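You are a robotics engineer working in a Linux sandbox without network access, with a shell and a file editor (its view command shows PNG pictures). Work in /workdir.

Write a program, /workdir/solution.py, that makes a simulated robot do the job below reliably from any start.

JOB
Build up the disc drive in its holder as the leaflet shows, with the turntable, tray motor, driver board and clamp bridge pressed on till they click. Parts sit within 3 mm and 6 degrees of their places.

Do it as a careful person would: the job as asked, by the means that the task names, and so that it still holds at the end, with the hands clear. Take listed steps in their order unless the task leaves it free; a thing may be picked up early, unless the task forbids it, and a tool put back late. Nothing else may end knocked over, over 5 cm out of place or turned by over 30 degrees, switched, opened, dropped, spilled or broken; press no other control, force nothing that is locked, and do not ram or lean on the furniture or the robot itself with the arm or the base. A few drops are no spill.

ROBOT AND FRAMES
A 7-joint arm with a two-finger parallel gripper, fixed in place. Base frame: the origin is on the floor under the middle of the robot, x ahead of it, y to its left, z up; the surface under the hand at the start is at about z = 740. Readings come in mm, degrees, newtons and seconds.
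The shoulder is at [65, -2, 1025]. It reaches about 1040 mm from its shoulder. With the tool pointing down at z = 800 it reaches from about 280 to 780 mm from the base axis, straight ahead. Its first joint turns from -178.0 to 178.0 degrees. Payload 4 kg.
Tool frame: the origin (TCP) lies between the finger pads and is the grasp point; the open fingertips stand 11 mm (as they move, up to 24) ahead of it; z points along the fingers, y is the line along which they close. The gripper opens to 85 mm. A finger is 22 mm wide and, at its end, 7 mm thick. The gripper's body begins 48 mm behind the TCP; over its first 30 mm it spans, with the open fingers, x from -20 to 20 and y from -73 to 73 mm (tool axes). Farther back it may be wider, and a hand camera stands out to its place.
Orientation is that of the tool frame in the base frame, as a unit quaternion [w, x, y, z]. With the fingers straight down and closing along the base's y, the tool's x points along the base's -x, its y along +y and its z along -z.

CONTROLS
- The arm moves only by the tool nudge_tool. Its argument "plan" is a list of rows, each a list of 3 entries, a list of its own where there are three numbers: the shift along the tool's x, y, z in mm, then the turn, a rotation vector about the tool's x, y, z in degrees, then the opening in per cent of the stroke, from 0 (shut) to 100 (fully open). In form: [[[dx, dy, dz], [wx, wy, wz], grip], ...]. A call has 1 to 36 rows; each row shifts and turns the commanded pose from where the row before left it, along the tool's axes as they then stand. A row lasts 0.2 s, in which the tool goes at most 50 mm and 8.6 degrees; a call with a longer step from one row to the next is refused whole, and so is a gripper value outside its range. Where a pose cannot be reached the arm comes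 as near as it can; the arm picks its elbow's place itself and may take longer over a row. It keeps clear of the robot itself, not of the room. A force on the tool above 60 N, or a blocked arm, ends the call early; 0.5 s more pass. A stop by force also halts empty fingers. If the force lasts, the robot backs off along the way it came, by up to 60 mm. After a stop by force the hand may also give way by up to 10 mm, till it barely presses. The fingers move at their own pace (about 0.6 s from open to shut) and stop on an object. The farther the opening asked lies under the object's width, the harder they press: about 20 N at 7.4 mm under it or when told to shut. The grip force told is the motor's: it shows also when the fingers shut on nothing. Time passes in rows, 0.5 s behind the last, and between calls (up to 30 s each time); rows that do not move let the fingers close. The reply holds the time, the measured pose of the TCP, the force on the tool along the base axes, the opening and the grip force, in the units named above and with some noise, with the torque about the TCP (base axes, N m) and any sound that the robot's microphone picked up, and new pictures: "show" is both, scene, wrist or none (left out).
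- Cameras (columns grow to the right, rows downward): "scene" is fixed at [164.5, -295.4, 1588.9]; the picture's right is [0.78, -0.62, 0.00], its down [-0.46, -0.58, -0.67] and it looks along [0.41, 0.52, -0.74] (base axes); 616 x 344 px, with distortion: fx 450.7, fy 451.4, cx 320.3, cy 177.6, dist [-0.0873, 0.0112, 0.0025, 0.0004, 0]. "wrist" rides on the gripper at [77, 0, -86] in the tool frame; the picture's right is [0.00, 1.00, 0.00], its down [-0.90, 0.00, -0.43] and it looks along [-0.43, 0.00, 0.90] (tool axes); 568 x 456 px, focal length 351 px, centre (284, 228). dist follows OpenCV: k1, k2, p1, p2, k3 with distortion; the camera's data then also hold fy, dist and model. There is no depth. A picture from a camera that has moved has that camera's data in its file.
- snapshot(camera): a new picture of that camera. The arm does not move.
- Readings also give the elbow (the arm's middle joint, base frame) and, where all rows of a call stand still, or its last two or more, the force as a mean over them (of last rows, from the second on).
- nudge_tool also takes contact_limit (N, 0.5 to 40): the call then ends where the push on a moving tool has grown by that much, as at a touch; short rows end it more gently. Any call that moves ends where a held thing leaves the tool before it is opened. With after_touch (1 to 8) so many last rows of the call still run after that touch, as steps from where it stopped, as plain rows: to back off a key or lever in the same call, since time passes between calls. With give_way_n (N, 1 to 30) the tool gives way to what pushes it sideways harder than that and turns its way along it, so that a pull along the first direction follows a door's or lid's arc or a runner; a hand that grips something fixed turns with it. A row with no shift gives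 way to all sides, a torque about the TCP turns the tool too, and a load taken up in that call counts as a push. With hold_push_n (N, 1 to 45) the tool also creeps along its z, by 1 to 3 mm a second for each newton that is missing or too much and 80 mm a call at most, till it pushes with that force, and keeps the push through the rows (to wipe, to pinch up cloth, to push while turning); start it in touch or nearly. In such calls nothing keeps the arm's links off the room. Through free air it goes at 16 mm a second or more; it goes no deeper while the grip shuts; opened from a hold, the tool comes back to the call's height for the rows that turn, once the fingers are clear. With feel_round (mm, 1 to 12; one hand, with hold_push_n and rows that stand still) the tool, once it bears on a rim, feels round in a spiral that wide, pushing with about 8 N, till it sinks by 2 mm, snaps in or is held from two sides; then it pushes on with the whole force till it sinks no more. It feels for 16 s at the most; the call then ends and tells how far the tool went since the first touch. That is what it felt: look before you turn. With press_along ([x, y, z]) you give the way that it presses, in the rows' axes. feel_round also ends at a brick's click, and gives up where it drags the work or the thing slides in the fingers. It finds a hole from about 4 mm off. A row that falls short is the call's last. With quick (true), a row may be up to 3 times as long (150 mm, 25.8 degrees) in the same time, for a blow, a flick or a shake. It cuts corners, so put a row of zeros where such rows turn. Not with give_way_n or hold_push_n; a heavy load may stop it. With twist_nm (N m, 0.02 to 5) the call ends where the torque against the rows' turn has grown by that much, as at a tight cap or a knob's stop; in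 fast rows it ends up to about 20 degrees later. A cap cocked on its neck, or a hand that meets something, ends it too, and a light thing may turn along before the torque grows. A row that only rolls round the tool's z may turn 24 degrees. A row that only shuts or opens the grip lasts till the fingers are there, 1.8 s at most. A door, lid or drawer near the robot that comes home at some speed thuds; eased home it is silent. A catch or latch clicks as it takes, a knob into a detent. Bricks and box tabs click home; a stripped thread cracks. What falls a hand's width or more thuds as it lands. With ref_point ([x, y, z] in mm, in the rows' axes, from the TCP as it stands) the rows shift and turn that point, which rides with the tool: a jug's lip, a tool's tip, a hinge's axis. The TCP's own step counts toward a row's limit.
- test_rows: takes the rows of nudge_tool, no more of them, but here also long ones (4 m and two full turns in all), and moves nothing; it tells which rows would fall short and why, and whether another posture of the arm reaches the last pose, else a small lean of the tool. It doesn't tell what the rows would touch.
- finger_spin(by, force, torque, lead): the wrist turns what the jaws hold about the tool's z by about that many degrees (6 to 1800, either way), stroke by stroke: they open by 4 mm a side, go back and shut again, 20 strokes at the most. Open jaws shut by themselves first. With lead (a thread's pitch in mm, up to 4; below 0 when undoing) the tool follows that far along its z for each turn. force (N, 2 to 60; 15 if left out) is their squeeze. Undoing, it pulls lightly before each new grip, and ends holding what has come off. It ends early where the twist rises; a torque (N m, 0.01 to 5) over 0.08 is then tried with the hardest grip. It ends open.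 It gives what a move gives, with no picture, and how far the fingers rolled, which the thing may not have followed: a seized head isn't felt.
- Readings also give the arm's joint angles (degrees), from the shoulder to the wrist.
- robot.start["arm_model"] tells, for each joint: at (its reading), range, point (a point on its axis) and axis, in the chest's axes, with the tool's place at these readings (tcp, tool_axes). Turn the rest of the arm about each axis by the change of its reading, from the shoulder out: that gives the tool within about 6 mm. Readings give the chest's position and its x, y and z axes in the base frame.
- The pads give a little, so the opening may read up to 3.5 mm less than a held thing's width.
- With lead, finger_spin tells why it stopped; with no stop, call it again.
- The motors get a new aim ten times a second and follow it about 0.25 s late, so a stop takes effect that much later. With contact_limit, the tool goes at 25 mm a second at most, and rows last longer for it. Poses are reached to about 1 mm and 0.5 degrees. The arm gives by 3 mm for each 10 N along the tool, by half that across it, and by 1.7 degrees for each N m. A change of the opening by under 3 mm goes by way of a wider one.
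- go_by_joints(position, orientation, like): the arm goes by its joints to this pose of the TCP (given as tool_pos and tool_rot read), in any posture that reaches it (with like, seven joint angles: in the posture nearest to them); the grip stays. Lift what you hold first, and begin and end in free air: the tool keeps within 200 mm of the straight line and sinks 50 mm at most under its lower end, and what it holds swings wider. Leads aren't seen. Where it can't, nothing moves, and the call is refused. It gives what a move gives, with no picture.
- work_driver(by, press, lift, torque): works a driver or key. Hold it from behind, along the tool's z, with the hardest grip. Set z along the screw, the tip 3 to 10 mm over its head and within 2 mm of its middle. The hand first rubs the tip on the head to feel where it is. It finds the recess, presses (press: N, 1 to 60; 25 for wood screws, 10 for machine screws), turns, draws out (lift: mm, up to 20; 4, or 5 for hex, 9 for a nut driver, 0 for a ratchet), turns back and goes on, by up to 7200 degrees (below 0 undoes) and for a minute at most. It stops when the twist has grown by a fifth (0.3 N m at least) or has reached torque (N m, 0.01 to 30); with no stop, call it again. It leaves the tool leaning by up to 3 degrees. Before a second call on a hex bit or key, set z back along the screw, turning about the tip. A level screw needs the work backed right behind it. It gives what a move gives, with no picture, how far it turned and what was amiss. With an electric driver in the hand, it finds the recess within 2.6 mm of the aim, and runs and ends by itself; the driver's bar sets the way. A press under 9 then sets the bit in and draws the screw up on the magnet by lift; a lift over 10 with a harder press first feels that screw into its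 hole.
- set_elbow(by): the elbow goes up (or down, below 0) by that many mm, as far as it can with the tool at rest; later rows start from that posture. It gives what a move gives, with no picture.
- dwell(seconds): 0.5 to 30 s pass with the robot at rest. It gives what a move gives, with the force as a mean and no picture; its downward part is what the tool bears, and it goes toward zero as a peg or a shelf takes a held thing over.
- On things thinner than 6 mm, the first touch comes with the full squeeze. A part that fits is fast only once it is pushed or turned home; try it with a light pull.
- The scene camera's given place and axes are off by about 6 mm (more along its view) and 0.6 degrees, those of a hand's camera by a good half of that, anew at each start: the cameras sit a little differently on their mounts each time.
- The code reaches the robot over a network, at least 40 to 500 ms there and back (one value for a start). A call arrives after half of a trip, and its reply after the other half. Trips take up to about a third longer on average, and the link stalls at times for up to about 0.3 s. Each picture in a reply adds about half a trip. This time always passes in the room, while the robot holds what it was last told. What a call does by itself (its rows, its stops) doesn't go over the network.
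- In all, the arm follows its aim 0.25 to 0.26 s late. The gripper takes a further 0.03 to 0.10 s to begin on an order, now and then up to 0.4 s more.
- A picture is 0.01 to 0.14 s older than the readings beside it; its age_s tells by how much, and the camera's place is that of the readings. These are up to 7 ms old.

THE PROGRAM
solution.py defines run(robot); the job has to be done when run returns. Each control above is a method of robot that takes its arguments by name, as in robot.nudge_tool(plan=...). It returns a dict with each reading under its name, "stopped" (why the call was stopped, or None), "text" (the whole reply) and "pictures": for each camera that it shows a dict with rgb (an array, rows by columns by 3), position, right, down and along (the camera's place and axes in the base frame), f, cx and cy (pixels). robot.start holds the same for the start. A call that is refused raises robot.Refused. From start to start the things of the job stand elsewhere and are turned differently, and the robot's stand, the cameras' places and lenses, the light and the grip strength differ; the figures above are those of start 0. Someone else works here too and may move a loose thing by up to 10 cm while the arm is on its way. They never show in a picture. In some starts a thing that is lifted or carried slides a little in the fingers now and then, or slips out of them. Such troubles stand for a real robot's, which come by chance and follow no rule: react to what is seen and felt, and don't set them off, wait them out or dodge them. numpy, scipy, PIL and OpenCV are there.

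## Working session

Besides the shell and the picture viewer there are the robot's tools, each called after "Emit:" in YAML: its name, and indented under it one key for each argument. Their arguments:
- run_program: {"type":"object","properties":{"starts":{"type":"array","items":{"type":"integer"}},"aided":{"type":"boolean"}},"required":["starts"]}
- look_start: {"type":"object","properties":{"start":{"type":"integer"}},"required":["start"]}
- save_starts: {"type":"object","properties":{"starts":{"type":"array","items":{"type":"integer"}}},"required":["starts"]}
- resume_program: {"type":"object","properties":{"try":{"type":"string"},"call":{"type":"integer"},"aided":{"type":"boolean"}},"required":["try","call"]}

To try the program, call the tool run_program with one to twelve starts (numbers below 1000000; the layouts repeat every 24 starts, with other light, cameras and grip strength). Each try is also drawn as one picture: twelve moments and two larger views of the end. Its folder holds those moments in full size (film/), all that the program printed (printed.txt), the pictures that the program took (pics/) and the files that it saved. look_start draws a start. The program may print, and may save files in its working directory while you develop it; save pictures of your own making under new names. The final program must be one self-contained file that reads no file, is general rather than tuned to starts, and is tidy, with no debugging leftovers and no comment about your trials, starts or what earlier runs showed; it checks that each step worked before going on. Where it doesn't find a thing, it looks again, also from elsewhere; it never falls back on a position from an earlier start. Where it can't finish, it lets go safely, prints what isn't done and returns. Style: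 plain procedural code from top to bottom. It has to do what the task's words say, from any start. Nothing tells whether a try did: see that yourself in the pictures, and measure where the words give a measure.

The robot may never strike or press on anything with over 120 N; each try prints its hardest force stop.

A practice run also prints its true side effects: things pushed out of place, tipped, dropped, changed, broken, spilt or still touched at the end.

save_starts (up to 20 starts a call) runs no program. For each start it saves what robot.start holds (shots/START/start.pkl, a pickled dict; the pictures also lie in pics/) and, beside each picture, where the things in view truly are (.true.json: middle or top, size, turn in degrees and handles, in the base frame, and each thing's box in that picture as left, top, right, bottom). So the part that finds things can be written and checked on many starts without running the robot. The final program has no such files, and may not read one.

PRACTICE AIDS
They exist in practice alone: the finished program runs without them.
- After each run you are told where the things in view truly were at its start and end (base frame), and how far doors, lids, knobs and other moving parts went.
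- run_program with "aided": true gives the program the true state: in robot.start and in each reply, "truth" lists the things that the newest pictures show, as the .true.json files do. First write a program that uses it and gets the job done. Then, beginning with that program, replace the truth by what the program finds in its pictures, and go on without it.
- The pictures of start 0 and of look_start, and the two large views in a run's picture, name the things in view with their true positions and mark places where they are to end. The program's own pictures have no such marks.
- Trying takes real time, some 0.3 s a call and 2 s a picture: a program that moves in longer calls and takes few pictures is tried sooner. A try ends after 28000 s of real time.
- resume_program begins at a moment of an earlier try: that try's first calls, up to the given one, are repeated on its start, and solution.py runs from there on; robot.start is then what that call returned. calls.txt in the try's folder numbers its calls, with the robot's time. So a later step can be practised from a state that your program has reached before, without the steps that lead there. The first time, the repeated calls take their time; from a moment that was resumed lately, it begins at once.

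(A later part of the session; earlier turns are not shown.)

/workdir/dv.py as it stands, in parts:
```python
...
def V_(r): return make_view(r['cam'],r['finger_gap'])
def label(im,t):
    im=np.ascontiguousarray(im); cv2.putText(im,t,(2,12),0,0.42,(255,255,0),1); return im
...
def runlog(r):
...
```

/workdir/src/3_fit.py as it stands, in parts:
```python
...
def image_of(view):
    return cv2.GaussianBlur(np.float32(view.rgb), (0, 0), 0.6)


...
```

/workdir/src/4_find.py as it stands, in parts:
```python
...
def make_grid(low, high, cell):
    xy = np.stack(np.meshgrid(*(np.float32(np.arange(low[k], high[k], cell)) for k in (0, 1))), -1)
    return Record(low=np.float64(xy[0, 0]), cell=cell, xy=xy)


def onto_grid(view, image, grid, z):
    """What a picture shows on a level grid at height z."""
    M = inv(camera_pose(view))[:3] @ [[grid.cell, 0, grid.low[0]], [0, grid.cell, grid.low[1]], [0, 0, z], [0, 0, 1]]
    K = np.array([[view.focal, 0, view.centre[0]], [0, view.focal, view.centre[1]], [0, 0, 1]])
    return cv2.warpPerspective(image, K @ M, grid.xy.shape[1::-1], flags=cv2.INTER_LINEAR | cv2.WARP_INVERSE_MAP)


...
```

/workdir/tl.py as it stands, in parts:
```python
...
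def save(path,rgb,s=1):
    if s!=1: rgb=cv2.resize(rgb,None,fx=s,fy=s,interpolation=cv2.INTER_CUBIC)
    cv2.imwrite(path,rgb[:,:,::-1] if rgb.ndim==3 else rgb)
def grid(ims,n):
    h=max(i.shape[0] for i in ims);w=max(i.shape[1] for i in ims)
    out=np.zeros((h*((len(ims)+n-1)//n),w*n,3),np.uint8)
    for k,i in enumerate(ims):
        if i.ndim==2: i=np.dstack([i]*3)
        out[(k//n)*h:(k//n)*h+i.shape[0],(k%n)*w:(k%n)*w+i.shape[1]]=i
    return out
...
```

Emit:
run_program:
  starts: [97,104,110,111,120,122,123,124]

```text
start 97: the program ran to its end; ended at 1057 s after 382 calls; force stops 0; side effects: none; picture: runs/034_start97/film.png
truly, at the start (base frame, mm): orange damper middle [430.0, 167.0, 745.0], turned -74.0 degrees; orange damper middle [884.0, -4.0, 745.0], turned -45.0 degrees; blue damper middle [591.0, 54.0, 753.0], turned 55.0 degrees; blue damper middle [536.0, 178.0, 745.0], turned -94.0 degrees; motor deck middle [557.0, 495.0, 767.0], turned 105.0 degrees; guide rod middle [703.0, -33.0, 742.0], turned 136.0 degrees; guide rod middle [654.0, 126.0, 750.0], turned 98.0 degrees; laser sled middle [875.0, 57.0, 748.0], turned 82.0 degrees; large gear middle [503.0, 335.0, 746.0], turned -100.0 degrees; double gear middle [482.0, -46.0, 749.0], turned 53.0 degrees; disc clamper middle [637.0, -34.0, 749.0], turned -63.0 degrees; turntable middle [484.0, 179.0, 746.0], turned -26.0 degrees; tray motor middle [757.0, 101.0, 757.0], turned -90.0 degrees; driver board middle [780.0, 38.0, 762.0], turned -90.0 degrees; clamp bridge middle [667.0, 476.0, 762.0], turned -118.0 degrees; red plug middle [575.0, -106.0, 746.0], turned 90.0 degrees
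truly, at the end (base frame, mm): motor deck middle [695.0, 300.0, 768.0], turned -90.0 degrees; guide rod middle [715.0, 318.0, 767.0], turned 90.0 degrees; guide rod middle [715.0, 283.0, 767.0], turned 90.0 degrees; laser sled middle [715.0, 301.0, 771.0], turned -90.0 degrees; large gear middle [612.0, 270.0, 754.0], turned -120.0 degrees; double gear middle [612.0, 297.0, 757.0], turned 124.0 degrees; disc clamper middle [666.0, 300.0, 795.0], turned -64.0 degrees; tray motor middle [612.0, 320.0, 758.0], turned -70.0 degrees; driver board middle [612.0, 345.0, 762.0], turned -90.0 degrees; clamp bridge middle [666.0, 300.0, 792.0], turned -90.0 degrees; drive frame middle [670.0, 300.0, 770.0], turned -90.0 degrees; parts board middle [695.0, 95.0, 751.0], turned -90.0 degrees; parts board middle [610.0, 507.0, 749.0], turned -118.0 degrees; disc drive leaflet middle [972.0, 344.0, 873.0], turned -95.0 degrees; white plug middle [616.0, -92.0, 746.0], turned 90.0 degrees; orange plug middle [698.0, -90.0, 746.0], turned 90.0 degrees
Trying again: the fingers met something on the way down
The drive is built up.

start 104: the program ran to its end; ended at 1399 s after 444 calls; force stops 0; side effects: none; picture: runs/034_start104/film.png
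truly, at the start (base frame, mm): orange damper middle [555.0, -101.0, 753.0], turned -96.0 degrees; orange damper middle [713.0, -158.0, 747.0], turned 179.0 degrees; blue damper middle [437.0, -36.0, 745.0], turned 73.0 degrees; blue damper middle [662.0, -79.0, 753.0], turned 12.0 degrees; motor deck middle [415.0, 370.0, 762.0], turned 93.0 degrees; guide rod middle [703.0, 246.0, 742.0], turned -99.0 degrees; guide rod middle [442.0, -14.0, 742.0], turned -157.0 degrees; laser sled middle [428.0, 127.0, 747.0], turned 74.0 degrees; large gear middle [417.0, -123.0, 746.0], turned 127.0 degrees; double gear middle [372.0, 122.0, 749.0], turned 86.0 degrees; disc clamper middle [578.0, -231.0, 753.0], turned -114.0 degrees; turntable middle [747.0, -4.0, 746.0], turned 163.0 degrees; tray motor middle [450.0, -117.0, 750.0], turned -34.0 degrees; driver board middle [680.0, -112.0, 762.0], turned -90.0 degrees; clamp bridge middle [597.0, 365.0, 762.0], turned -86.0 degrees; parts board middle [533.0, 360.0, 749.0], turned -86.0 degrees
truly, at the end (base frame, mm): motor deck middle [594.0, 151.0, 768.0], turned -90.0 degrees; guide rod middle [614.0, 134.0, 767.0], turned -90.0 degrees; guide rod middle [614.0, 168.0, 767.0], turned -90.0 degrees; laser sled middle [615.0, 151.0, 771.0], turned -90.0 degrees; large gear middle [512.0, 120.0, 754.0], turned 156.0 degrees; double gear middle [512.0, 147.0, 757.0], turned 76.0 degrees; disc clamper middle [566.0, 150.0, 795.0], turned -46.0 degrees; turntable middle [566.0, 151.0, 777.0], turned -147.0 degrees; tray motor middle [512.0, 170.0, 758.0], turned 56.0 degrees; driver board middle [512.0, 195.0, 762.0], turned -90.0 degrees; clamp bridge middle [566.0, 150.0, 792.0], turned -90.0 degrees; drive frame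 middle [570.0, 150.0, 770.0], turned -90.0 degrees; parts board middle [595.0, -55.0, 751.0], turned -90.0 degrees; parts board middle [533.0, 360.0, 749.0], turned -86.0 degrees; disc drive leaflet middle [883.0, 125.0, 873.0], turned -89.0 degrees; white plug middle [516.0, -242.0, 746.0], turned 90.0 degrees
The drive is built up.

start 110: the program ran to its end; ended at 1150 s after 378 calls; force stops 0; side effects: none; picture: runs/034_start110/film.png
truly, at the start (base frame, mm): orange damper middle [363.0, 108.0, 745.0], turned 144.0 degrees; blue damper middle [397.0, 107.0, 745.0], turned 88.0 degrees; blue damper middle [756.0, -24.0, 745.0], turned -130.0 degrees; motor deck middle [526.0, 510.0, 756.0], turned 102.0 degrees; guide rod middle [520.0, -82.0, 750.0], turned -115.0 degrees; guide rod middle [760.0, -118.0, 742.0], turned 158.0 degrees; laser sled middle [461.0, -141.0, 748.0], turned -24.0 degrees; large gear middle [586.0, 94.0, 753.0], turned 37.0 degrees; double gear middle [704.0, 141.0, 749.0], turned 90.0 degrees; disc clamper middle [422.0, 161.0, 749.0], turned -31.0 degrees; turntable middle [493.0, 104.0, 752.0], turned 95.0 degrees; tray motor middle [678.0, -150.0, 750.0], turned 138.0 degrees; driver board middle [680.0, -62.0, 762.0], turned -90.0 degrees; clamp bridge middle [641.0, 452.0, 762.0], turned -76.0 degrees; parts board middle [595.0, -5.0, 751.0], turned -90.0 degrees; white plug middle [516.0, -192.0, 746.0], turned 90.0 degrees
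truly, at the end (base frame, mm): motor deck middle [595.0, 201.0, 768.0], turned -90.0 degrees; guide rod middle [615.0, 184.0, 767.0], turned -90.0 degrees; guide rod middle [615.0, 218.0, 767.0], turned 90.0 degrees; laser sled middle [615.0, 201.0, 771.0], turned -90.0 degrees; large gear middle [513.0, 170.0, 754.0], turned -30.0 degrees; double gear middle [512.0, 197.0, 757.0], turned 169.0 degrees; disc clamper middle [566.0, 200.0, 795.0], turned -51.0 degrees; turntable middle [567.0, 201.0, 777.0], turned 46.0 degrees; tray motor middle [512.0, 220.0, 758.0], turned -163.0 degrees; driver board middle [512.0, 245.0, 762.0], turned -90.0 degrees; clamp bridge middle [566.0, 200.0, 792.0], turned -90.0 degrees; drive frame middle [570.0, 200.0, 770.0], turned -90.0 degrees; parts board middle [595.0, -5.0, 751.0], turned -90.0 degrees; parts board middle [578.0, 436.0, 749.0], turned -76.0 degrees; disc drive leaflet middle [882.0, 201.0, 873.0], turned -89.0 degrees; white plug middle [516.0, -192.0, 746.0], turned 90.0 degrees
Trying again: the guide rod is not between the fingers
The drive is built up.

start 111: the program ran to its end; ended at 1145 s after 394 calls; force stops 0; side effects: none; picture: runs/034_start111/film.png
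truly, at the start (base frame, mm): orange damper middle [345.0, -35.0, 745.0], turned 128.0 degrees; orange damper middle [738.0, 17.0, 745.0], turned -148.0 degrees; blue damper middle [422.0, 35.0, 745.0], turned -171.0 degrees; blue damper middle [604.0, -181.0, 753.0], turned -151.0 degrees; motor deck middle [440.0, 297.0, 759.0], turned 130.0 degrees; guide rod middle [590.0, -177.0, 750.0], turned -170.0 degrees; guide rod middle [717.0, 91.0, 742.0], turned -46.0 degrees; laser sled middle [736.0, -45.0, 749.0], turned -27.0 degrees; large gear middle [837.0, -183.0, 746.0], turned 31.0 degrees; double gear middle [766.0, -202.0, 749.0], turned 34.0 degrees; disc clamper middle [402.0, -200.0, 749.0], turned -95.0 degrees; turntable middle [670.0, -240.0, 746.0], turned 175.0 degrees; tray motor middle [396.0, 107.0, 750.0], turned -116.0 degrees; driver board middle [680.0, -162.0, 762.0], turned -90.0 degrees; clamp bridge middle [643.0, 335.0, 762.0], turned -76.0 degrees; parts board middle [580.0, 319.0, 749.0], turned -76.0 degrees
truly, at the end (base frame, mm): motor deck middle [595.0, 101.0, 768.0], turned -90.0 degrees; guide rod middle [614.0, 84.0, 767.0], turned -90.0 degrees; guide rod middle [615.0, 117.0, 767.0], turned -90.0 degrees; laser sled middle [613.0, 100.0, 771.0], turned -91.0 degrees; large gear middle [512.0, 70.0, 754.0], turned 31.0 degrees; double gear middle [512.0, 97.0, 757.0], turned 155.0 degrees; disc clamper middle [566.0, 101.0, 795.0], turned -65.0 degrees; tray motor middle [512.0, 120.0, 758.0], turned -45.0 degrees; driver board middle [512.0, 145.0, 762.0], turned -90.0 degrees; clamp bridge middle [566.0, 100.0, 792.0], turned -90.0 degrees; drive frame middle [570.0, 100.0, 770.0], turned -90.0 degrees; parts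 board middle [595.0, -105.0, 751.0], turned -90.0 degrees; parts board middle [580.0, 319.0, 749.0], turned -76.0 degrees; disc drive leaflet middle [879.0, 100.0, 873.0], turned -90.0 degrees; white plug middle [516.0, -292.0, 746.0], turned 90.0 degrees; orange plug middle [598.0, -290.0, 746.0], turned 90.0 degrees
Trying again: the fingers met something on the way down
Trying again: a move ended early (stopped in row 9: the held thing left the tool; the commanded pose is now the measured one)
Trying again: a move ended early (stopped in row 9: the held thing left the tool; the commanded pose is now the measured one)
The drive is built up.

start 120: the program ran to its end; ended at 1117 s after 374 calls; force stops 0; side effects: none; picture: runs/034_start120/film.png
truly, at the start (base frame, mm): orange damper middle [366.0, 367.0, 745.0], turned -132.0 degrees; orange damper middle [753.0, 100.0, 745.0], turned 79.0 degrees; blue damper middle [428.0, 175.0, 745.0], turned 175.0 degrees; blue damper middle [403.0, 135.0, 745.0], turned 7.0 degrees; motor deck middle [568.0, 535.0, 765.0], turned 90.0 degrees; guide rod middle [442.0, 372.0, 742.0], turned -25.0 degrees; guide rod middle [682.0, 85.0, 750.0], turned -68.0 degrees; laser sled middle [603.0, 204.0, 751.0], turned -169.0 degrees; large gear middle [766.0, 5.0, 746.0], turned -49.0 degrees; double gear middle [518.0, 95.0, 757.0], turned 18.0 degrees; disc clamper middle [535.0, 185.0, 757.0], turned 103.0 degrees; turntable middle [737.0, 305.0, 746.0], turned 114.0 degrees; tray motor middle [464.0, 15.0, 753.0], turned 93.0 degrees; driver board middle [680.0, 38.0, 762.0], turned -90.0 degrees; clamp bridge middle [678.0, 492.0, 762.0], turned -90.0 degrees; drive frame middle [570.0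, 300.0, 770.0], turned -90.0 degrees
truly, at the end (base frame, mm): motor deck middle [594.0, 300.0, 768.0], turned -90.0 degrees; guide rod middle [614.0, 317.0, 767.0], turned -90.0 degrees; guide rod middle [615.0, 283.0, 767.0], turned -90.0 degrees; laser sled middle [615.0, 300.0, 771.0], turned -90.0 degrees; large gear middle [512.0, 270.0, 754.0], turned -9.0 degrees; double gear middle [512.0, 297.0, 757.0], turned 28.0 degrees; disc clamper middle [566.0, 300.0, 795.0], turned 83.0 degrees; tray motor middle [512.0, 319.0, 758.0], turned -174.0 degrees; driver board middle [512.0, 345.0, 762.0], turned -91.0 degrees; clamp bridge middle [566.0, 300.0, 792.0], turned -90.0 degrees; drive frame middle [570.0, 300.0, 770.0], turned -90.0 degrees; parts board middle [595.0, 95.0, 751.0], turned -90.0 degrees; parts board middle [613.0, 492.0, 749.0], turned -90.0 degrees; white plug middle [516.0, -92.0, 746.0], turned 90.0 degrees; disc drive leaflet middle [884.0, 314.0, 873.0], turned -88.0 degrees; orange plug middle [598.0, -90.0, 746.0], turned 90.0 degrees
The drive is built up.

start 122: the program ran to its end; ended at 1274 s after 420 calls; force stops 0; side effects: none; picture: runs/034_start122/film.png
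truly, at the start (base frame, mm): orange damper middle [653.0, -40.0, 753.0], turned -48.0 degrees; orange damper middle [711.0, -192.0, 745.0], turned -39.0 degrees; blue damper middle [421.0, 61.0, 745.0], turned -159.0 degrees; blue damper middle [593.0, 6.0, 753.0], turned -164.0 degrees; motor deck middle [481.0, 402.0, 761.0], turned 118.0 degrees; guide rod middle [541.0, -174.0, 747.0], turned -12.0 degrees; guide rod middle [564.0, -78.0, 750.0], turned 99.0 degrees; laser sled middle [741.0, 157.0, 748.0], turned 108.0 degrees; large gear middle [434.0, 133.0, 746.0], turned 4.0 degrees; double gear middle [418.0, -101.0, 749.0], turned 97.0 degrees; disc clamper middle [438.0, -22.0, 749.0], turned -59.0 degrees; turntable middle [528.0, 52.0, 746.0], turned -95.0 degrees; tray motor middle [627.0, 25.0, 757.0], turned -176.0 degrees; driver board middle [708.0, -116.0, 762.0], turned -88.0 degrees; clamp bridge middle [609.0, 397.0, 762.0], turned -64.0 degrees; red plug middle [475.0, -256.0, 746.0], turned 90.0 degrees
truly, at the end (base frame, mm): motor deck middle [594.0, 150.0, 768.0], turned -90.0 degrees; guide rod middle [613.0, 133.0, 767.0], turned 90.0 degrees; guide rod middle [614.0, 167.0, 767.0], turned 90.0 degrees; laser sled middle [615.0, 150.0, 771.0], turned -90.0 degrees; large gear middle [512.0, 120.0, 754.0], turned -6.0 degrees; double gear middle [512.0, 147.0, 757.0], turned -128.0 degrees; disc clamper middle [566.0, 150.0, 795.0], turned -50.0 degrees; turntable middle [566.0, 150.0, 777.0], turned -165.0 degrees; tray motor middle [512.0, 170.0, 758.0], turned -85.0 degrees; driver board middle [512.0, 195.0, 762.0], turned -90.0 degrees; clamp bridge middle [566.0, 150.0, 792.0], turned -90.0 degrees; drive frame middle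 [570.0, 150.0, 770.0], turned -90.0 degrees; parts board middle [621.0, -61.0, 751.0], turned -88.0 degrees; parts board middle [550.0, 369.0, 749.0], turned -64.0 degrees; disc drive leaflet middle [887.0, 164.0, 873.0], turned -91.0 degrees; white plug middle [516.0, -242.0, 746.0], turned 90.0 degrees
Trying again: the guide rod is not between the fingers
Trying again: the guide rod is not between the fingers
Trying again: the guide rod is not between the fingers
Trying again: the guide rod is not between the fingers
Trying again: the disc clamper is no longer where it was seen
Trying again: the disc clamper is no longer where it was seen
The drive is built up.

start 123: the program ran to its end; ended at 934 s after 378 calls; force stops 0; side effects: none; picture: runs/034_start123/film.png
truly, at the start (base frame, mm): orange damper middle [426.0, 177.0, 745.0], turned -114.0 degrees; orange damper middle [451.0, -105.0, 745.0], turned 96.0 degrees; blue damper middle [789.0, -30.0, 745.0], turned 104.0 degrees; blue damper middle [644.0, 52.0, 753.0], turned -61.0 degrees; motor deck middle [385.0, 425.0, 759.0], turned -173.0 degrees; guide rod middle [737.0, 171.0, 742.0], turned -112.0 degrees; guide rod middle [440.0, 43.0, 742.0], turned 135.0 degrees; laser sled middle [619.0, -125.0, 752.0], turned 178.0 degrees; large gear middle [372.0, -11.0, 746.0], turned 32.0 degrees; double gear middle [395.0, 272.0, 749.0], turned -176.0 degrees; disc clamper middle [743.0, 225.0, 749.0], turned -135.0 degrees; turntable middle [689.0, -99.0, 746.0], turned 148.0 degrees; tray motor middle [748.0, 110.0, 750.0], turned -64.0 degrees; driver board middle [680.0, -12.0, 762.0], turned -90.0 degrees; clamp bridge middle [583.0, 466.0, 762.0], turned -88.0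 degrees; parts board middle [595.0, 45.0, 751.0], turned -90.0 degrees
truly, at the end (base frame, mm): motor deck middle [594.0, 250.0, 768.0], turned -90.0 degrees; guide rod middle [614.0, 267.0, 767.0], turned -90.0 degrees; guide rod middle [614.0, 233.0, 767.0], turned 90.0 degrees; laser sled middle [613.0, 251.0, 771.0], turned -90.0 degrees; large gear middle [512.0, 220.0, 754.0], turned 43.0 degrees; double gear middle [512.0, 247.0, 757.0], turned -116.0 degrees; disc clamper middle [565.0, 251.0, 795.0], turned -165.0 degrees; tray motor middle [512.0, 270.0, 758.0], turned -24.0 degrees; driver board middle [512.0, 295.0, 762.0], turned -90.0 degrees; clamp bridge middle [566.0, 250.0, 792.0], turned -90.0 degrees; drive frame middle [570.0, 250.0, 770.0], turned -90.0 degrees; parts board middle [595.0, 45.0, 751.0], turned -90.0 degrees; parts board middle [518.0, 464.0, 749.0], turned -88.0 degrees; white plug middle [516.0, -142.0, 746.0], turned 90.0 degrees; disc drive leaflet middle [886.0, 262.0, 873.0], turned -90.0 degrees; orange plug middle [595.0, -140.0, 746.0], turned 65.0 degrees
The drive is built up.

start 124: the program ran to its end; ended at 948 s after 372 calls; force stops 0; side effects: none; picture: runs/034_start124/film.png
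truly, at the start (base frame, mm): orange damper middle [585.0, 391.0, 748.0], turned 37.0 degrees; orange damper middle [360.0, 96.0, 745.0], turned -50.0 degrees; blue damper middle [432.0, 68.0, 745.0], turned 78.0 degrees; blue damper middle [450.0, 242.0, 745.0], turned 133.0 degrees; motor deck middle [531.0, 528.0, 755.0], turned -62.0 degrees; guide rod middle [783.0, 425.0, 747.0], turned -166.0 degrees; guide rod middle [490.0, 306.0, 742.0], turned 56.0 degrees; laser sled middle [805.0, -13.0, 748.0], turned 50.0 degrees; large gear middle [776.0, 347.0, 746.0], turned 153.0 degrees; double gear middle [731.0, 120.0, 757.0], turned -128.0 degrees; disc clamper middle [421.0, 190.0, 749.0], turned -108.0 degrees; turntable middle [651.0, -61.0, 752.0], turned 64.0 degrees; tray motor middle [652.0, 85.0, 757.0], turned 51.0 degrees; driver board middle [730.0, 38.0, 762.0], turned -90.0 degrees; clamp bridge middle [745.0, 514.0, 762.0], turned -91.0 degrees
truly, at the end (base frame, mm): motor deck middle [643.0, 300.0, 768.0], turned -90.0 degrees; guide rod middle [663.0, 283.0, 767.0], turned 90.0 degrees; guide rod middle [663.0, 317.0, 767.0], turned 90.0 degrees; laser sled middle [664.0, 300.0, 771.0], turned -90.0 degrees; large gear middle [562.0, 270.0, 754.0], turned 142.0 degrees; double gear middle [562.0, 297.0, 757.0], turned -127.0 degrees; disc clamper middle [616.0, 300.0, 795.0], turned -114.0 degrees; tray motor middle [562.0, 319.0, 758.0], turned 134.0 degrees; driver board middle [562.0, 345.0, 762.0], turned -91.0 degrees; clamp bridge middle [616.0, 300.0, 792.0], turned -90.0 degrees; drive frame middle [620.0, 300.0, 770.0], turned -90.0 degrees; parts board middle [646.0, 94.0, 751.0], turned -90.0 degrees; parts board middle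 [680.0, 515.0, 749.0], turned -91.0 degrees; white plug middle [566.0, -92.0, 746.0], turned 90.0 degrees; disc drive leaflet middle [934.0, 301.0, 873.0], turned -90.0 degrees; orange plug middle [644.0, -86.0, 746.0], turned 100.0 degrees
Trying again: the guide rod is not between the fingers
The drive is built up.
```

```bash
cd /workdir && ./sm2.sh 034 | cut -c1-200; cat only.txt; cat t9.py
```

```text
== runs/034_start104
93 damper s.54 (713,-158,747) t89 c3 ASIDE l24>45
128 deck s.64 (416,370,763) t15 c2 seat l15>0 p1 ok?0.76
304 motor s.34 (450,-116,750) t137 c9 ASIDE l49>55
408 clamper s.35 (579,-226,753) t89 c23 ASIDE l25>45
attempts 18 440:1391/556 seated 0.71 0.54 [ 0.48 -0.39 -0.25] 
== runs/034_start110
110 deck s.77 (526,510,756) t9 c3 seat l16>25 ok?0.87
156 rod s.60 (519,-82,750) t0 c0 seat l0>0 dn-1 EMPTY !163 guide rod is not between fingers
240 gear s.68 (586,93,754) t24 c0 ASIDE l24>0
attempts 17 374:1141/338 seated 0.81 0.61 [-0.4 0.36 0.08] [0.
== runs/034_start111
112 deck s.52 (440,297,759) t11 c2 seat l11>0 dn6 !116 fingers met something on way down
121 deck s.56 (440,297,759) t11 c2 seat l11>0 ok?0.81
142 rod s.95 (717,91,742) t0 c0 seat l0>0 dn-0 !152  tool; commanded pose is now measured one) ok?False
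232 turntable s.77 (670,-240,746) t0 c0 seat l0>0 !238  tool; commanded pose is now measured one)
attempts 18 390:1136/367 seated 0.74 0.59 [-0.34 -0.11 -0.79] 
== runs/034_start120
112 deck s.63 (568,534,765) t13 c3 seat l12>25 ok?0.78
179 sled s.55 (603,204,751) t15 c4 ASIDE l8>8
259 motor s.44 (464,15,754) t26 c0 ASIDE l18>8
attempts 17 370:1109/334 seated 0.73 0.49 [-0.11 -0.03 -0.07] 
== runs/034_start122
112 deck s.68 (481,401,761) t13 c1 seat l13>0 ok?0.79
158 rod s.46 (541,-174,748) t9 c0 seat l9>0 dn-0 EMPTY !166 guide rod is not between fingers
172 rod s.44 (540,-173,747) t9 c1 seat l9>0 dn-0 EMPTY !180 guide rod is not between fingers
187 rod s.44 (546,-177,748) t8 c3 seat l8>0 dn0 EMPTY !195 guide rod is not between fingers
201 rod s.48 (552,-181,748) t10 c0 seat l10>0 !206 guide rod is not between fingers
212 rod s.47 (552,-180,746) t8 c0 seat l8>0 dn-3 ok?True
384 clamper s.67 (439,-22,750) t0 c1 seat l0>0 !385 isc clamper is no longer where it was seen
393 clamper s.68 (351,-61,750) t0 c1 seat l0>0 !395 isc clamper is no longer where it was seen
attempts 21 416:1266/436 seated 0.66 0.50 [-0.16 0.03 0.15] [-
== runs/034_start123
117 deck s.78 (385,425,759) t12 c0 seat l12>0 ok?0.85
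186 sled s.58 (619,-126,752) t22 c3 ASIDE l22>0
335 bridge s.66 (583,466,763) t7 c1 seat l7>0 ok?0.88 P ok?0.85
attempts 16 374:927/252 seated 0.82 0.63 [-0.4 -0.56 0.37] [ 0
== runs/034_start124
96 damper s.69 (584,390,748) t21 c0 ASIDE l13>8 slid 2.50 1.09
152 rod s.70 (490,306,742) t0 c0 seat l0>0 dn-1 !166 guide rod is not between fingers ok?True
176 rod s.44 (783,426,748) t12 c12 seat l30>8 dn-0 ok?True
223 turntable s.69 (651,-61,752) t29 c2 ASIDE l10>25
273 motor s.65 (652,85,758) t0 c2 seat l0>0 slid 2.00 1.08 ok?0.57
attempts 17 368:940/265 seated 0.80 0.60 [-0.01 0.38 -0.16] [ 
== runs/034_start97
113 deck s.59 (557,495,766) t12 c1 seat l12>0 ok?0.78
180 sled s.67 (875,57,747) t0 c4 ASIDE l25>25
284 gear s.87 (482,-46,750) t0 c0 seat l0>0 !292 fingers met something on way down
attempts 17 378:1049/335 seated 0.73 0.54 [ 0.69 -0.3 0.18] [ 
# t9.py RUN:call[,call..] ... [size]  crops of logged pictures with the believed pose
from dv import *
ims=[]; size=int(sys.argv[-1]) if sys.argv[-1].isdigit() else 130
for a in sys.argv[1:]:
    if ':' not in a: continue
    r,cs=a.split(':'); L=runlog(r)
    for c in map(int,cs.split(',')):
        e=[e for e in L if e['call']==c and 'cam' in e][-1]; v=make_view(e['cam'],e['finger_gap'],e['tag']=='hand')
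        if 'kind' in e:
            K=KINDS[e['kind']]; T=e['tool']@e['grip'] if e['tag']=='hand' else e['T']
            im=show(v,[(K.model,T)],s=300/size,at=apply(T,K.model.middle),size=size)
        else: im=cv2.resize(show(v,s=1),(374,301))
        ims.append(label(im,'%s %d %s'%(r[-2:],c,e['tag'])))
save('v/a.png',grid(ims,4))
```

```bash
cd /workdir && export OMP_NUM_THREADS=1 OPENBLAS_NUM_THREADS=1; sed -n '/^15[5-9]:/,/^22[0-9]:/p' runs/034_start122/say.txt | cut -c1-170 | head -50; python t9.py 034_start122:158,159,173,188,202 034_start123:186,187 034_start124:223 150
```

```text
155:454/127 deck [-0.87 -1.02  0.  ]
158:488/177 guide rod 0.46 [ 541.01 -174.04  747.89] tilt 9.49 cost 0.31 True 4 6 0 (59.04 [ 8.14 -4.88  0.  ]) (0.04 [-0.    0.01  0.  ])
159:516/177 before grip 0.56
164:523/177 down True [ 0.23  0.27 -0.31]
166:527/177 shut 0.00 [-0.6, -0.4, 7.3]
166:527/177 MISHAP the guide rod is not between the fingers
172:540/201 guide rod 0.44 [ 540.31 -173.48  747.15] tilt 9.42 cost 0.86 True 4 6 0 (-121.49 [ 8.03 -4.92  0.  ]) (0.04 [-0.    0.01  0.  ])
173:568/201 before grip 0.37
178:575/202 down True [ 0.11 -0.12 -0.07]
180:579/202 shut 0.00 [-0.8, -0.4, 7.1]
180:579/202 MISHAP the guide rod is not between the fingers
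187:594/221 guide rod 0.44 [ 546.2  -176.65  747.65] tilt 7.98 cost 2.67 True 4 6 0 (58.04 [ 6.77 -4.22  0.  ]) (0.04 [-0.    0.01  0.  ])
188:617/221 before grip 0.62
193:624/221 down True [0.03 0.4  0.  ]
195:628/221 shut 0.10 [0.3, -0.8, 5.0]
195:628/221 MISHAP the guide rod is not between the fingers
201:641/240 guide rod 0.48 [ 551.66 -180.66  747.65] tilt 9.50 cost 0.27 True 4 6 0 (57.55 [ 8.02 -5.1   0.  ]) (0.04 [-0.    0.01  0.  ])
202:663/240 before grip 0.59
204:667/240 down False [ 0.46  1.14 -4.47]
205:669/240 shut 3.90 [-0.4, -0.9, -0.1]
205:669/240 in hand 3.90 0.60 [-0.    0.01  0.  ]
206:671/240 MISHAP the guide rod is not between the fingers
207:672/240    >> stopped in row 1: the held thing left the tool; the commanded pose is now the measured one
212:683/258 guide rod 0.47 [ 552.39 -180.24  745.98] tilt 7.50 cost 0.43 True 4 6 0 (-122.48 [ 6.33 -4.03  0.  ]) (0.04 [-0.    0.01  0.  ])
213:705/258 before grip 0.47
218:712/258 down True [ 1.11 -0.14 -3.02]
220:716/258 shut 4.00 [0.8, -1.1, 4.2]
```

View /workdir/v/a.png

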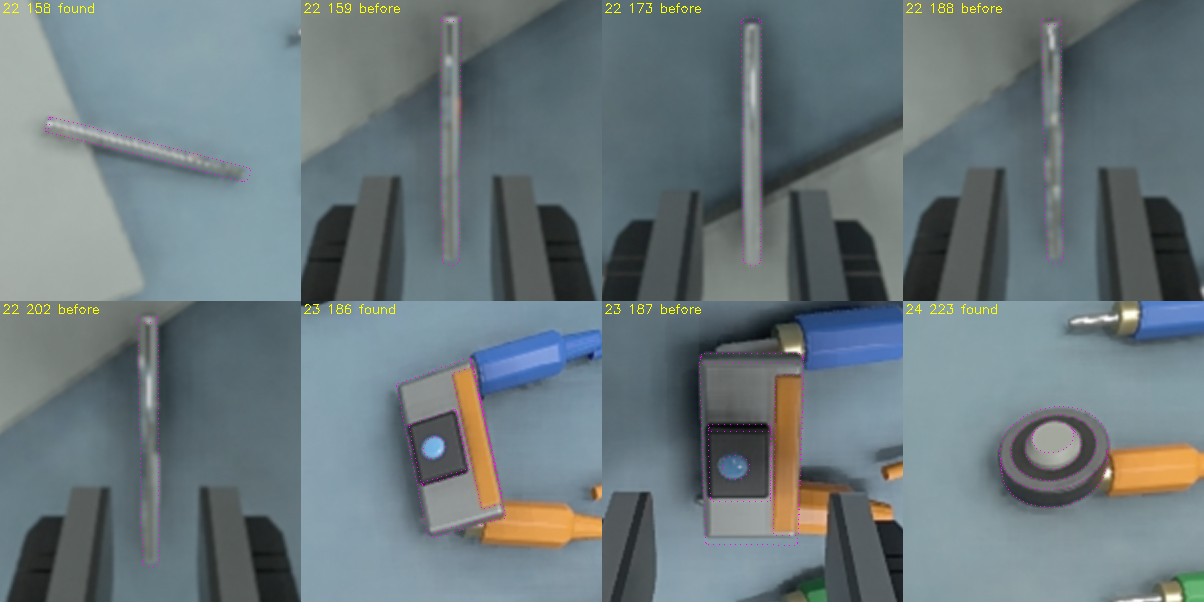

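```bash
cd /workdir && export OMP_NUM_THREADS=1 OPENBLAS_NUM_THREADS=1; cat > t46.py <<'P'
from dv import *
ims=[]
for r,c,cs in (('034_start123',(600,-140),(186,187,192,193,194)),('034_start124',(650,-85),(223,224,229,230))):
    L=runlog(r); g=make_grid(np.array(c)-90.,np.array(c)+90.,0.6)
    E=[e for e in L if 'cam' in e and cs[0]-1<=e['call']<=cs[0]+9]
    print([(e['call'],e['tag']) for e in E])
    for e in E[1:5]:
        v=V_(e); im=onto_grid(v,np.float32(image_of(v)),g,746.).astype(np.uint8)[::-1]
        ims.append(label(im,'%s %d %s'%(r[-3:],e['call'],e['tag'])))
save('v/a.png',grid(ims,4))
P
python t46.py; sed -n '/^186:/,/^197:/p' runs/034_start123/say.txt | cut -c1-170;  sed -n '/^223:/,/^232:/p' runs/034_start124/say.txt | cut -c1-170
```

```text
[(185, 'view'), (186, 'found'), (187, 'before'), (193, 'hand'), (195, 'hand')]
[(222, 'view'), (223, 'found'), (224, 'before'), (230, 'hand'), (232, 'hand')]
186:469/139 laser sled 0.58 [ 618.61 -125.69  752.08] tilt 22.17 cost 3.31 False 21.60 6 0 (-0.90 [-21.52   5.34   0.  ]) (-33.77 [-0.  0.  0.])
187:491/139 before grip 0.40
192:497/139 down False [ 0.97  0.61 -0.13]
193:499/139 shut 21.90 [0.7, -0.3, -0.6]
193:499/139 in hand 21.90 0.68 [0.12 0.01 0.  ]
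195:505/140 in hand 21.90 0.65 [0.01 0.08 0.01]
196:507/140 aside [-0.47  0.03  0.76]
202:517/153 laser sled 0.57 [ 382.07 -212.29  747.46] tilt 0.00 cost 0.68 True 21.60 6 0 (-34.34 [-0.  0.  0.]) (90.01 [ 0.04  0.01 -0.  ])
204:532/153 before grip 0.58
209:538/153 down False [-0.2  -0.26  0.22]
210:540/153 shut 22.10 [-0.2, -0.6, -0.3]
210:540/153 in hand 22.10 0.66 [ 0.01 -0.    0.  ]
212:548/154 in hand 22.10 0.61 [-0.   -0.08  0.  ]
217:555/154 lowered [0.59 0.4  0.9 ] [0.0, -0.3, 0.3]
220:558/154 trimmed [-0.61 -0.08  0.6 ]
223:565/155 seated 0.77 0.64 [ 0.17 -0.37 -0.03] [ 0.58 -0.34  0.03]
223:565/155 ---- checkpoint 8 322324 239208
226:570/156 deck [-0.66  0.13  0.  ]
229:580/161 turntable 0.88 [689.18 -99.21 745.85] tilt 0.00 cost 0.02 True 29.20 6 0 (-10.00 [-0.  0.  0.]) (20.01 [ 0.04  0.01 -0.  ])
230:585/161 before grip 0.54
234:589/161 down False [ 0.02  0.71 -0.25]
235:591/161 shut 29.80 [0.8, -0.4, 0.2]
235:591/161 in hand 29.80 0.73 [-0.14  0.13 -0.  ]
237:598/161 in hand 29.80 0.73 [0.05 0.13 0.03]
239:601/161    >> heard: snap
239:601/161 lowered [0.7  0.27 0.17] [0.2, 0.6, 0.0]
242:607/162 seated 0.81 0.45 [-0.45  0.75  0.33] [0.05 0.11 0.  ]
242:607/162 ---- checkpoint 9 322324 238688
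246:618/167 large gear 0.85 [372.43 -11.39 745.91] tilt 0.00 cost 0.39 True 13.60 6 0 (0.00 [ 0. -0.  0.]) (10.01 [ 0.04  0.01 -0.  ])
247:622/167 before grip 0.55
252:628/167 down False [-0.22 -0.41 -0.46]
253:630/167 shut 13.70 [-0.1, -0.2, 1.2]
253:630/167 in hand 13.70 0.65 [ 0.07  0.15 -0.  ]
255:636/167 in hand 13.70 0.58 [-0.01 -0.08 -0.01]
260:642/167 lowered [ 0.34 -0.14  0.02] [-0.6, -0.7, 0.0]
263:649/168 seated 0.77 0.64 [0.08 0.24 0.02] [0.19 0.12 0.  ]
263:649/168 ---- checkpoint 10 322324 241384
266:671/195 tray motor 0.55 [748.46 109.86 749.55] tilt 0.00 cost 1.97 True 23.80 6 0 (50.00 [-0.  0.  0.]) (90.01 [ 0.04  0.01 -0.  ])
267:686/195 before grip 0.35
272:691/195 down False [-0.06 -0.66  0.37]
273:693/195 shut 23.30 [0.0, 0.8, 0.3]
273:693/195 in hand 23.30 0.71 [-0.27  0.09 -0.  ]
275:699/195 in hand 23.30 0.67 [-0.02  0.15 -0.01]
280:705/195 lowered [0.76 0.45 0.79] [-1.2, -1.0, 1.3]
283:712/196 seated 0.68 0.52 [-0.71  0.66  0.76] [-0.29  0.41  0.  ]
289:721/197    >> heard: snap
289:721/197 pressed 5 [-0.38  0.17 -1.13]
291:726/197 seated 0.66 0.50 [-0.39 -0.34 -1.22] [-0.32  0.32  0.  ]
291:726/197 ---- checkpoint 11 322324 245872
294:734/201 double gear 0.85 [395.52 271.39 749.56] tilt 0.00 cost 0.41 True 34 6 0 (29.98 [ 0.  0. -0.]) (90.01 [ 0.04  0.01 -0.  ])
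295:738/201 before grip 0.61
300:743/201 down False [-0.02 -0.19  0.86]
301:745/201 shut 34.60 [0.9, -0.7, 0.0]
301:745/201 in hand 34.60 0.60 [0.27 0.13 0.  ]
303:750/201 in hand 34.60 0.62 [-0.02 -0.02 -0.01]
308:757/201 lowered [-0.46 -0.26 -0.1 ] [1.0, -0.1, 0.6]
311:763/201 seated 0.77 0.65 [-0.07 -0.78 -0.75] [-0.15  0.09  0.  ]
311:763/202 ---- checkpoint 12 327508 235760
314:778/214 driver board 0.68 [680.13 -12.43 762.  ] tilt 0.00 cost 0.30 True 36 6 0 (89.28 [ 0. -0.  0.]) (90.01 [ 0.04  0.01 -0.  ])
315:786/214 before grip 0.73
319:790/214 down False [-0.05  1.33  1.43]
320:792/214 shut 35.80 [-0.6, -0.1, 0.4]
320:792/214 in hand 35.80 0.59 [0.32 0.01 0.  ]
322:799/215 in hand 35.80 0.75 [0.03 0.08 0.03]
327:805/215 lowered [-0.1   0.06  5.83] [-0.7, -0.1, 1.3]
328:808/215    >> heard: snap
328:808/215 pushed 6 [-0.    0.26  0.03] [-1.5, -1.8, 8.3]
332:817/215 seated 0.84 0.67 [-0.1 -0.1 -0.6] [ 0.63  0.04 -0.48]
332:817/216 ---- checkpoint 13 327508 243828
335:836/243 clamp bridge 0.66 [582.84 466.37 763.27] tilt 7.07 cost 1.05 True 34 6 0 (91.74 [ 0.69 -7.04  0.  ]) (90.01 [ 0.04  0.01 -0.  ])
336:852/243 before grip 0.52
339:856/243 down False [ 0.62 -0.56  1.47]
340:858/243 shut 34.80 [0.1, -0.3, 0.8]
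340:858/243 in hand 34.80 0.61 [0.18 0.06 0.01]
342:863/243 in hand 34.20 0.59 [ 0.   -0.02  0.  ]
345:867/243 lowered [-0.24 -0.27  2.15] [0.3, 0.4, 1.9]
348:874/244 seated 0.88 0.49 [ 0.45 -0.45  1.  ] [-0.14  0.07 -0.12]
352:881/244    >> heard: snap
352:881/244 pressed 5 [ 0.01 -0.46 -6.95]
354:887/245 seated 0.85 0.50 [ 0.21 -0.28 -0.33] [ 0.01 -0.14 -0.19]
354:887/245 ---- checkpoint 14 327508 258328
357:896/251 disc clamper 0.81 [742.82 225.06 749.56] tilt 0.00 cost 0.69 True 26 6 0 (30.00 [-0.  0.  0.]) (0.01 [ 0.04  0.01 -0.  ])
358:902/251 before grip 0.54
363:907/251 down False [ 0.48 -0.16 -0.02]
364:910/251 shut 25.90 [-0.5, -0.1, 0.3]
364:910/251 in hand 25.90 0.73 [-0.1   0.18 -0.  ]
366:914/251 in hand 25.90 0.71 [ 0.05 -0.12  0.04]
371:921/251 lowered [-0.6   0.12 -0.13] [0.3, 0.0, 0.2]
374:927/252 seated 0.82 0.63 [-0.4  -0.56  0.37] [ 0.03 -0.11 -0.  ]
223:577/177 turntable 0.69 [650.77 -61.17 752.13] tilt 28.67 cost 2.04 False 29.20 6 0 (44.42 [ 5.22  8.17 -0.  ]) (45.68 [ 17.89 -17.47   0.  ])
224:590/177 before grip 0.58
229:596/177 down False [ 0.01 -1.33 -1.54]
230:598/177 shut 29.90 [-0.9, 0.0, -0.1]
230:598/177 in hand 29.90 0.71 [ 0.11 -0.04  0.  ]
232:606/177 in hand 29.90 0.64 [ 0.08 -0.25  0.02]
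```

View /workdir/v/a.png

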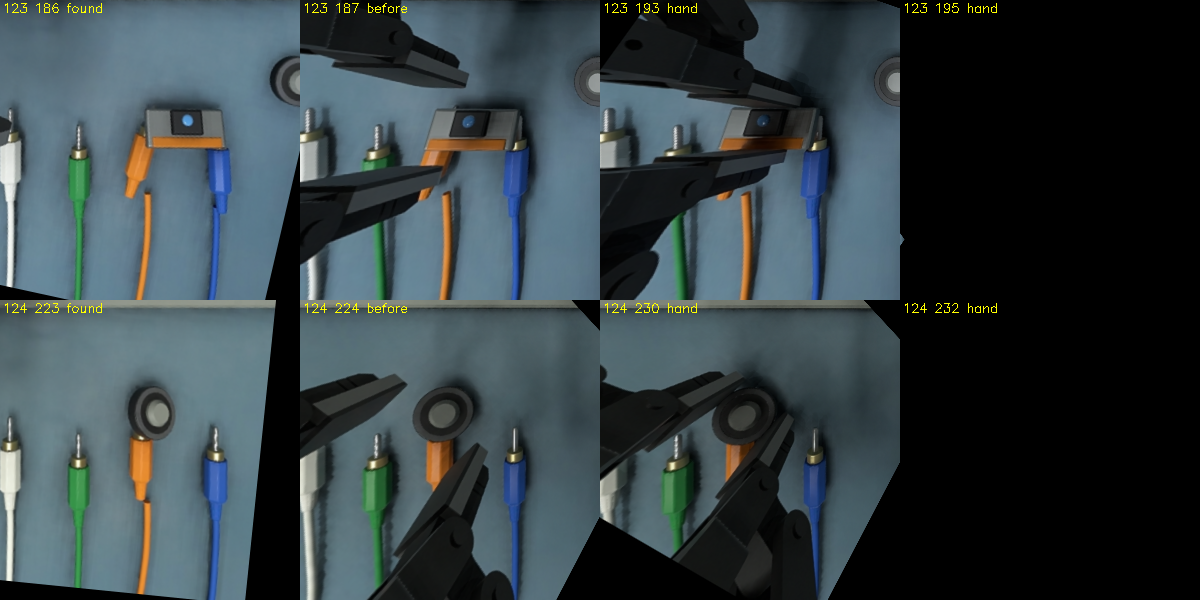

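```bash
cd /workdir && grep -A9 -E '^284:' runs/034_start97/say.txt | cut -c1-150 | head -9; grep -A14 -E '^142:.*guide' runs/034_start111/say.txt | cut -c1-150
```

```text
284:795/252 double gear 0.87 [482.36 -46.34 749.56] tilt 0.00 cost 0.46 True 34 6 0 (-10.00 [-0. -0.  0.]) (90.01 [ 0.   -0.02  0.  ])
286:801/252 before grip 0.66
291:807/252 down False [-0.35 -0.26  2.26]
292:808/252 MISHAP the fingers met something on the way down
298:819/255 double gear 0.86 [482.39 -46.27 749.56] tilt 0.00 cost 0.50 True 34 6 0 (20.00 [ 0. -0.  0.]) (90.01 [ 0.   -0.02  0.  ])
300:826/255 before grip 0.67
304:830/255 down False [ 0.22  1.27 -0.14]
305:832/255 shut 33.60 [0.0, -0.8, 0.7]
305:832/255 in hand 33.60 0.58 [-0.28  0.06 -0.  ]
142:419/128 guide rod 0.95 [717.45  91.39 741.9 ] tilt 0.00 cost 0.10 True 4 6 0 (44.00 [ 0. -0.  0.]) (0.03 [-0.    0.03  0.  ])
143:426/129 before grip 0.62
148:432/129 down True [ 0.25 -0.29 -0.34]
150:441/129 shut 4.10 [-1.1, 0.6, 4.8]
150:441/129 in hand 4.10 0.60 [-0.   -0.27 -0.  ]
152:445/129    >> stopped in row 9: the held thing left the tool; the commanded pose is now the measured one
152:445/129 MISHAP a move ended early (stopped in row 9: the held thing left the tool; the commanded pose is now the measured one)
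156:453/129 seated False
162:468/135 guide rod 0.94 [707.38  92.36 741.9 ] tilt 0.00 cost 0.08 True 4 6 0 (38.51 [ 0. -0.  0.]) (0.03 [-0.    0.03  0.  ])
163:475/135 before grip 0.66
168:482/135 down True [-0.08 -0.26 -0.44]
170:485/135 shut 3.90 [-0.6, 0.9, 4.9]
170:485/135 in hand 3.90 0.51 [-0.    0.05 -0.  ]
172:490/135 in hand 3.90 0.35 [0. 0. 0.]
177:497/135 lowered [ 0.67  0.2  -0.16] [-0.3, -1.0, 1.6]
```

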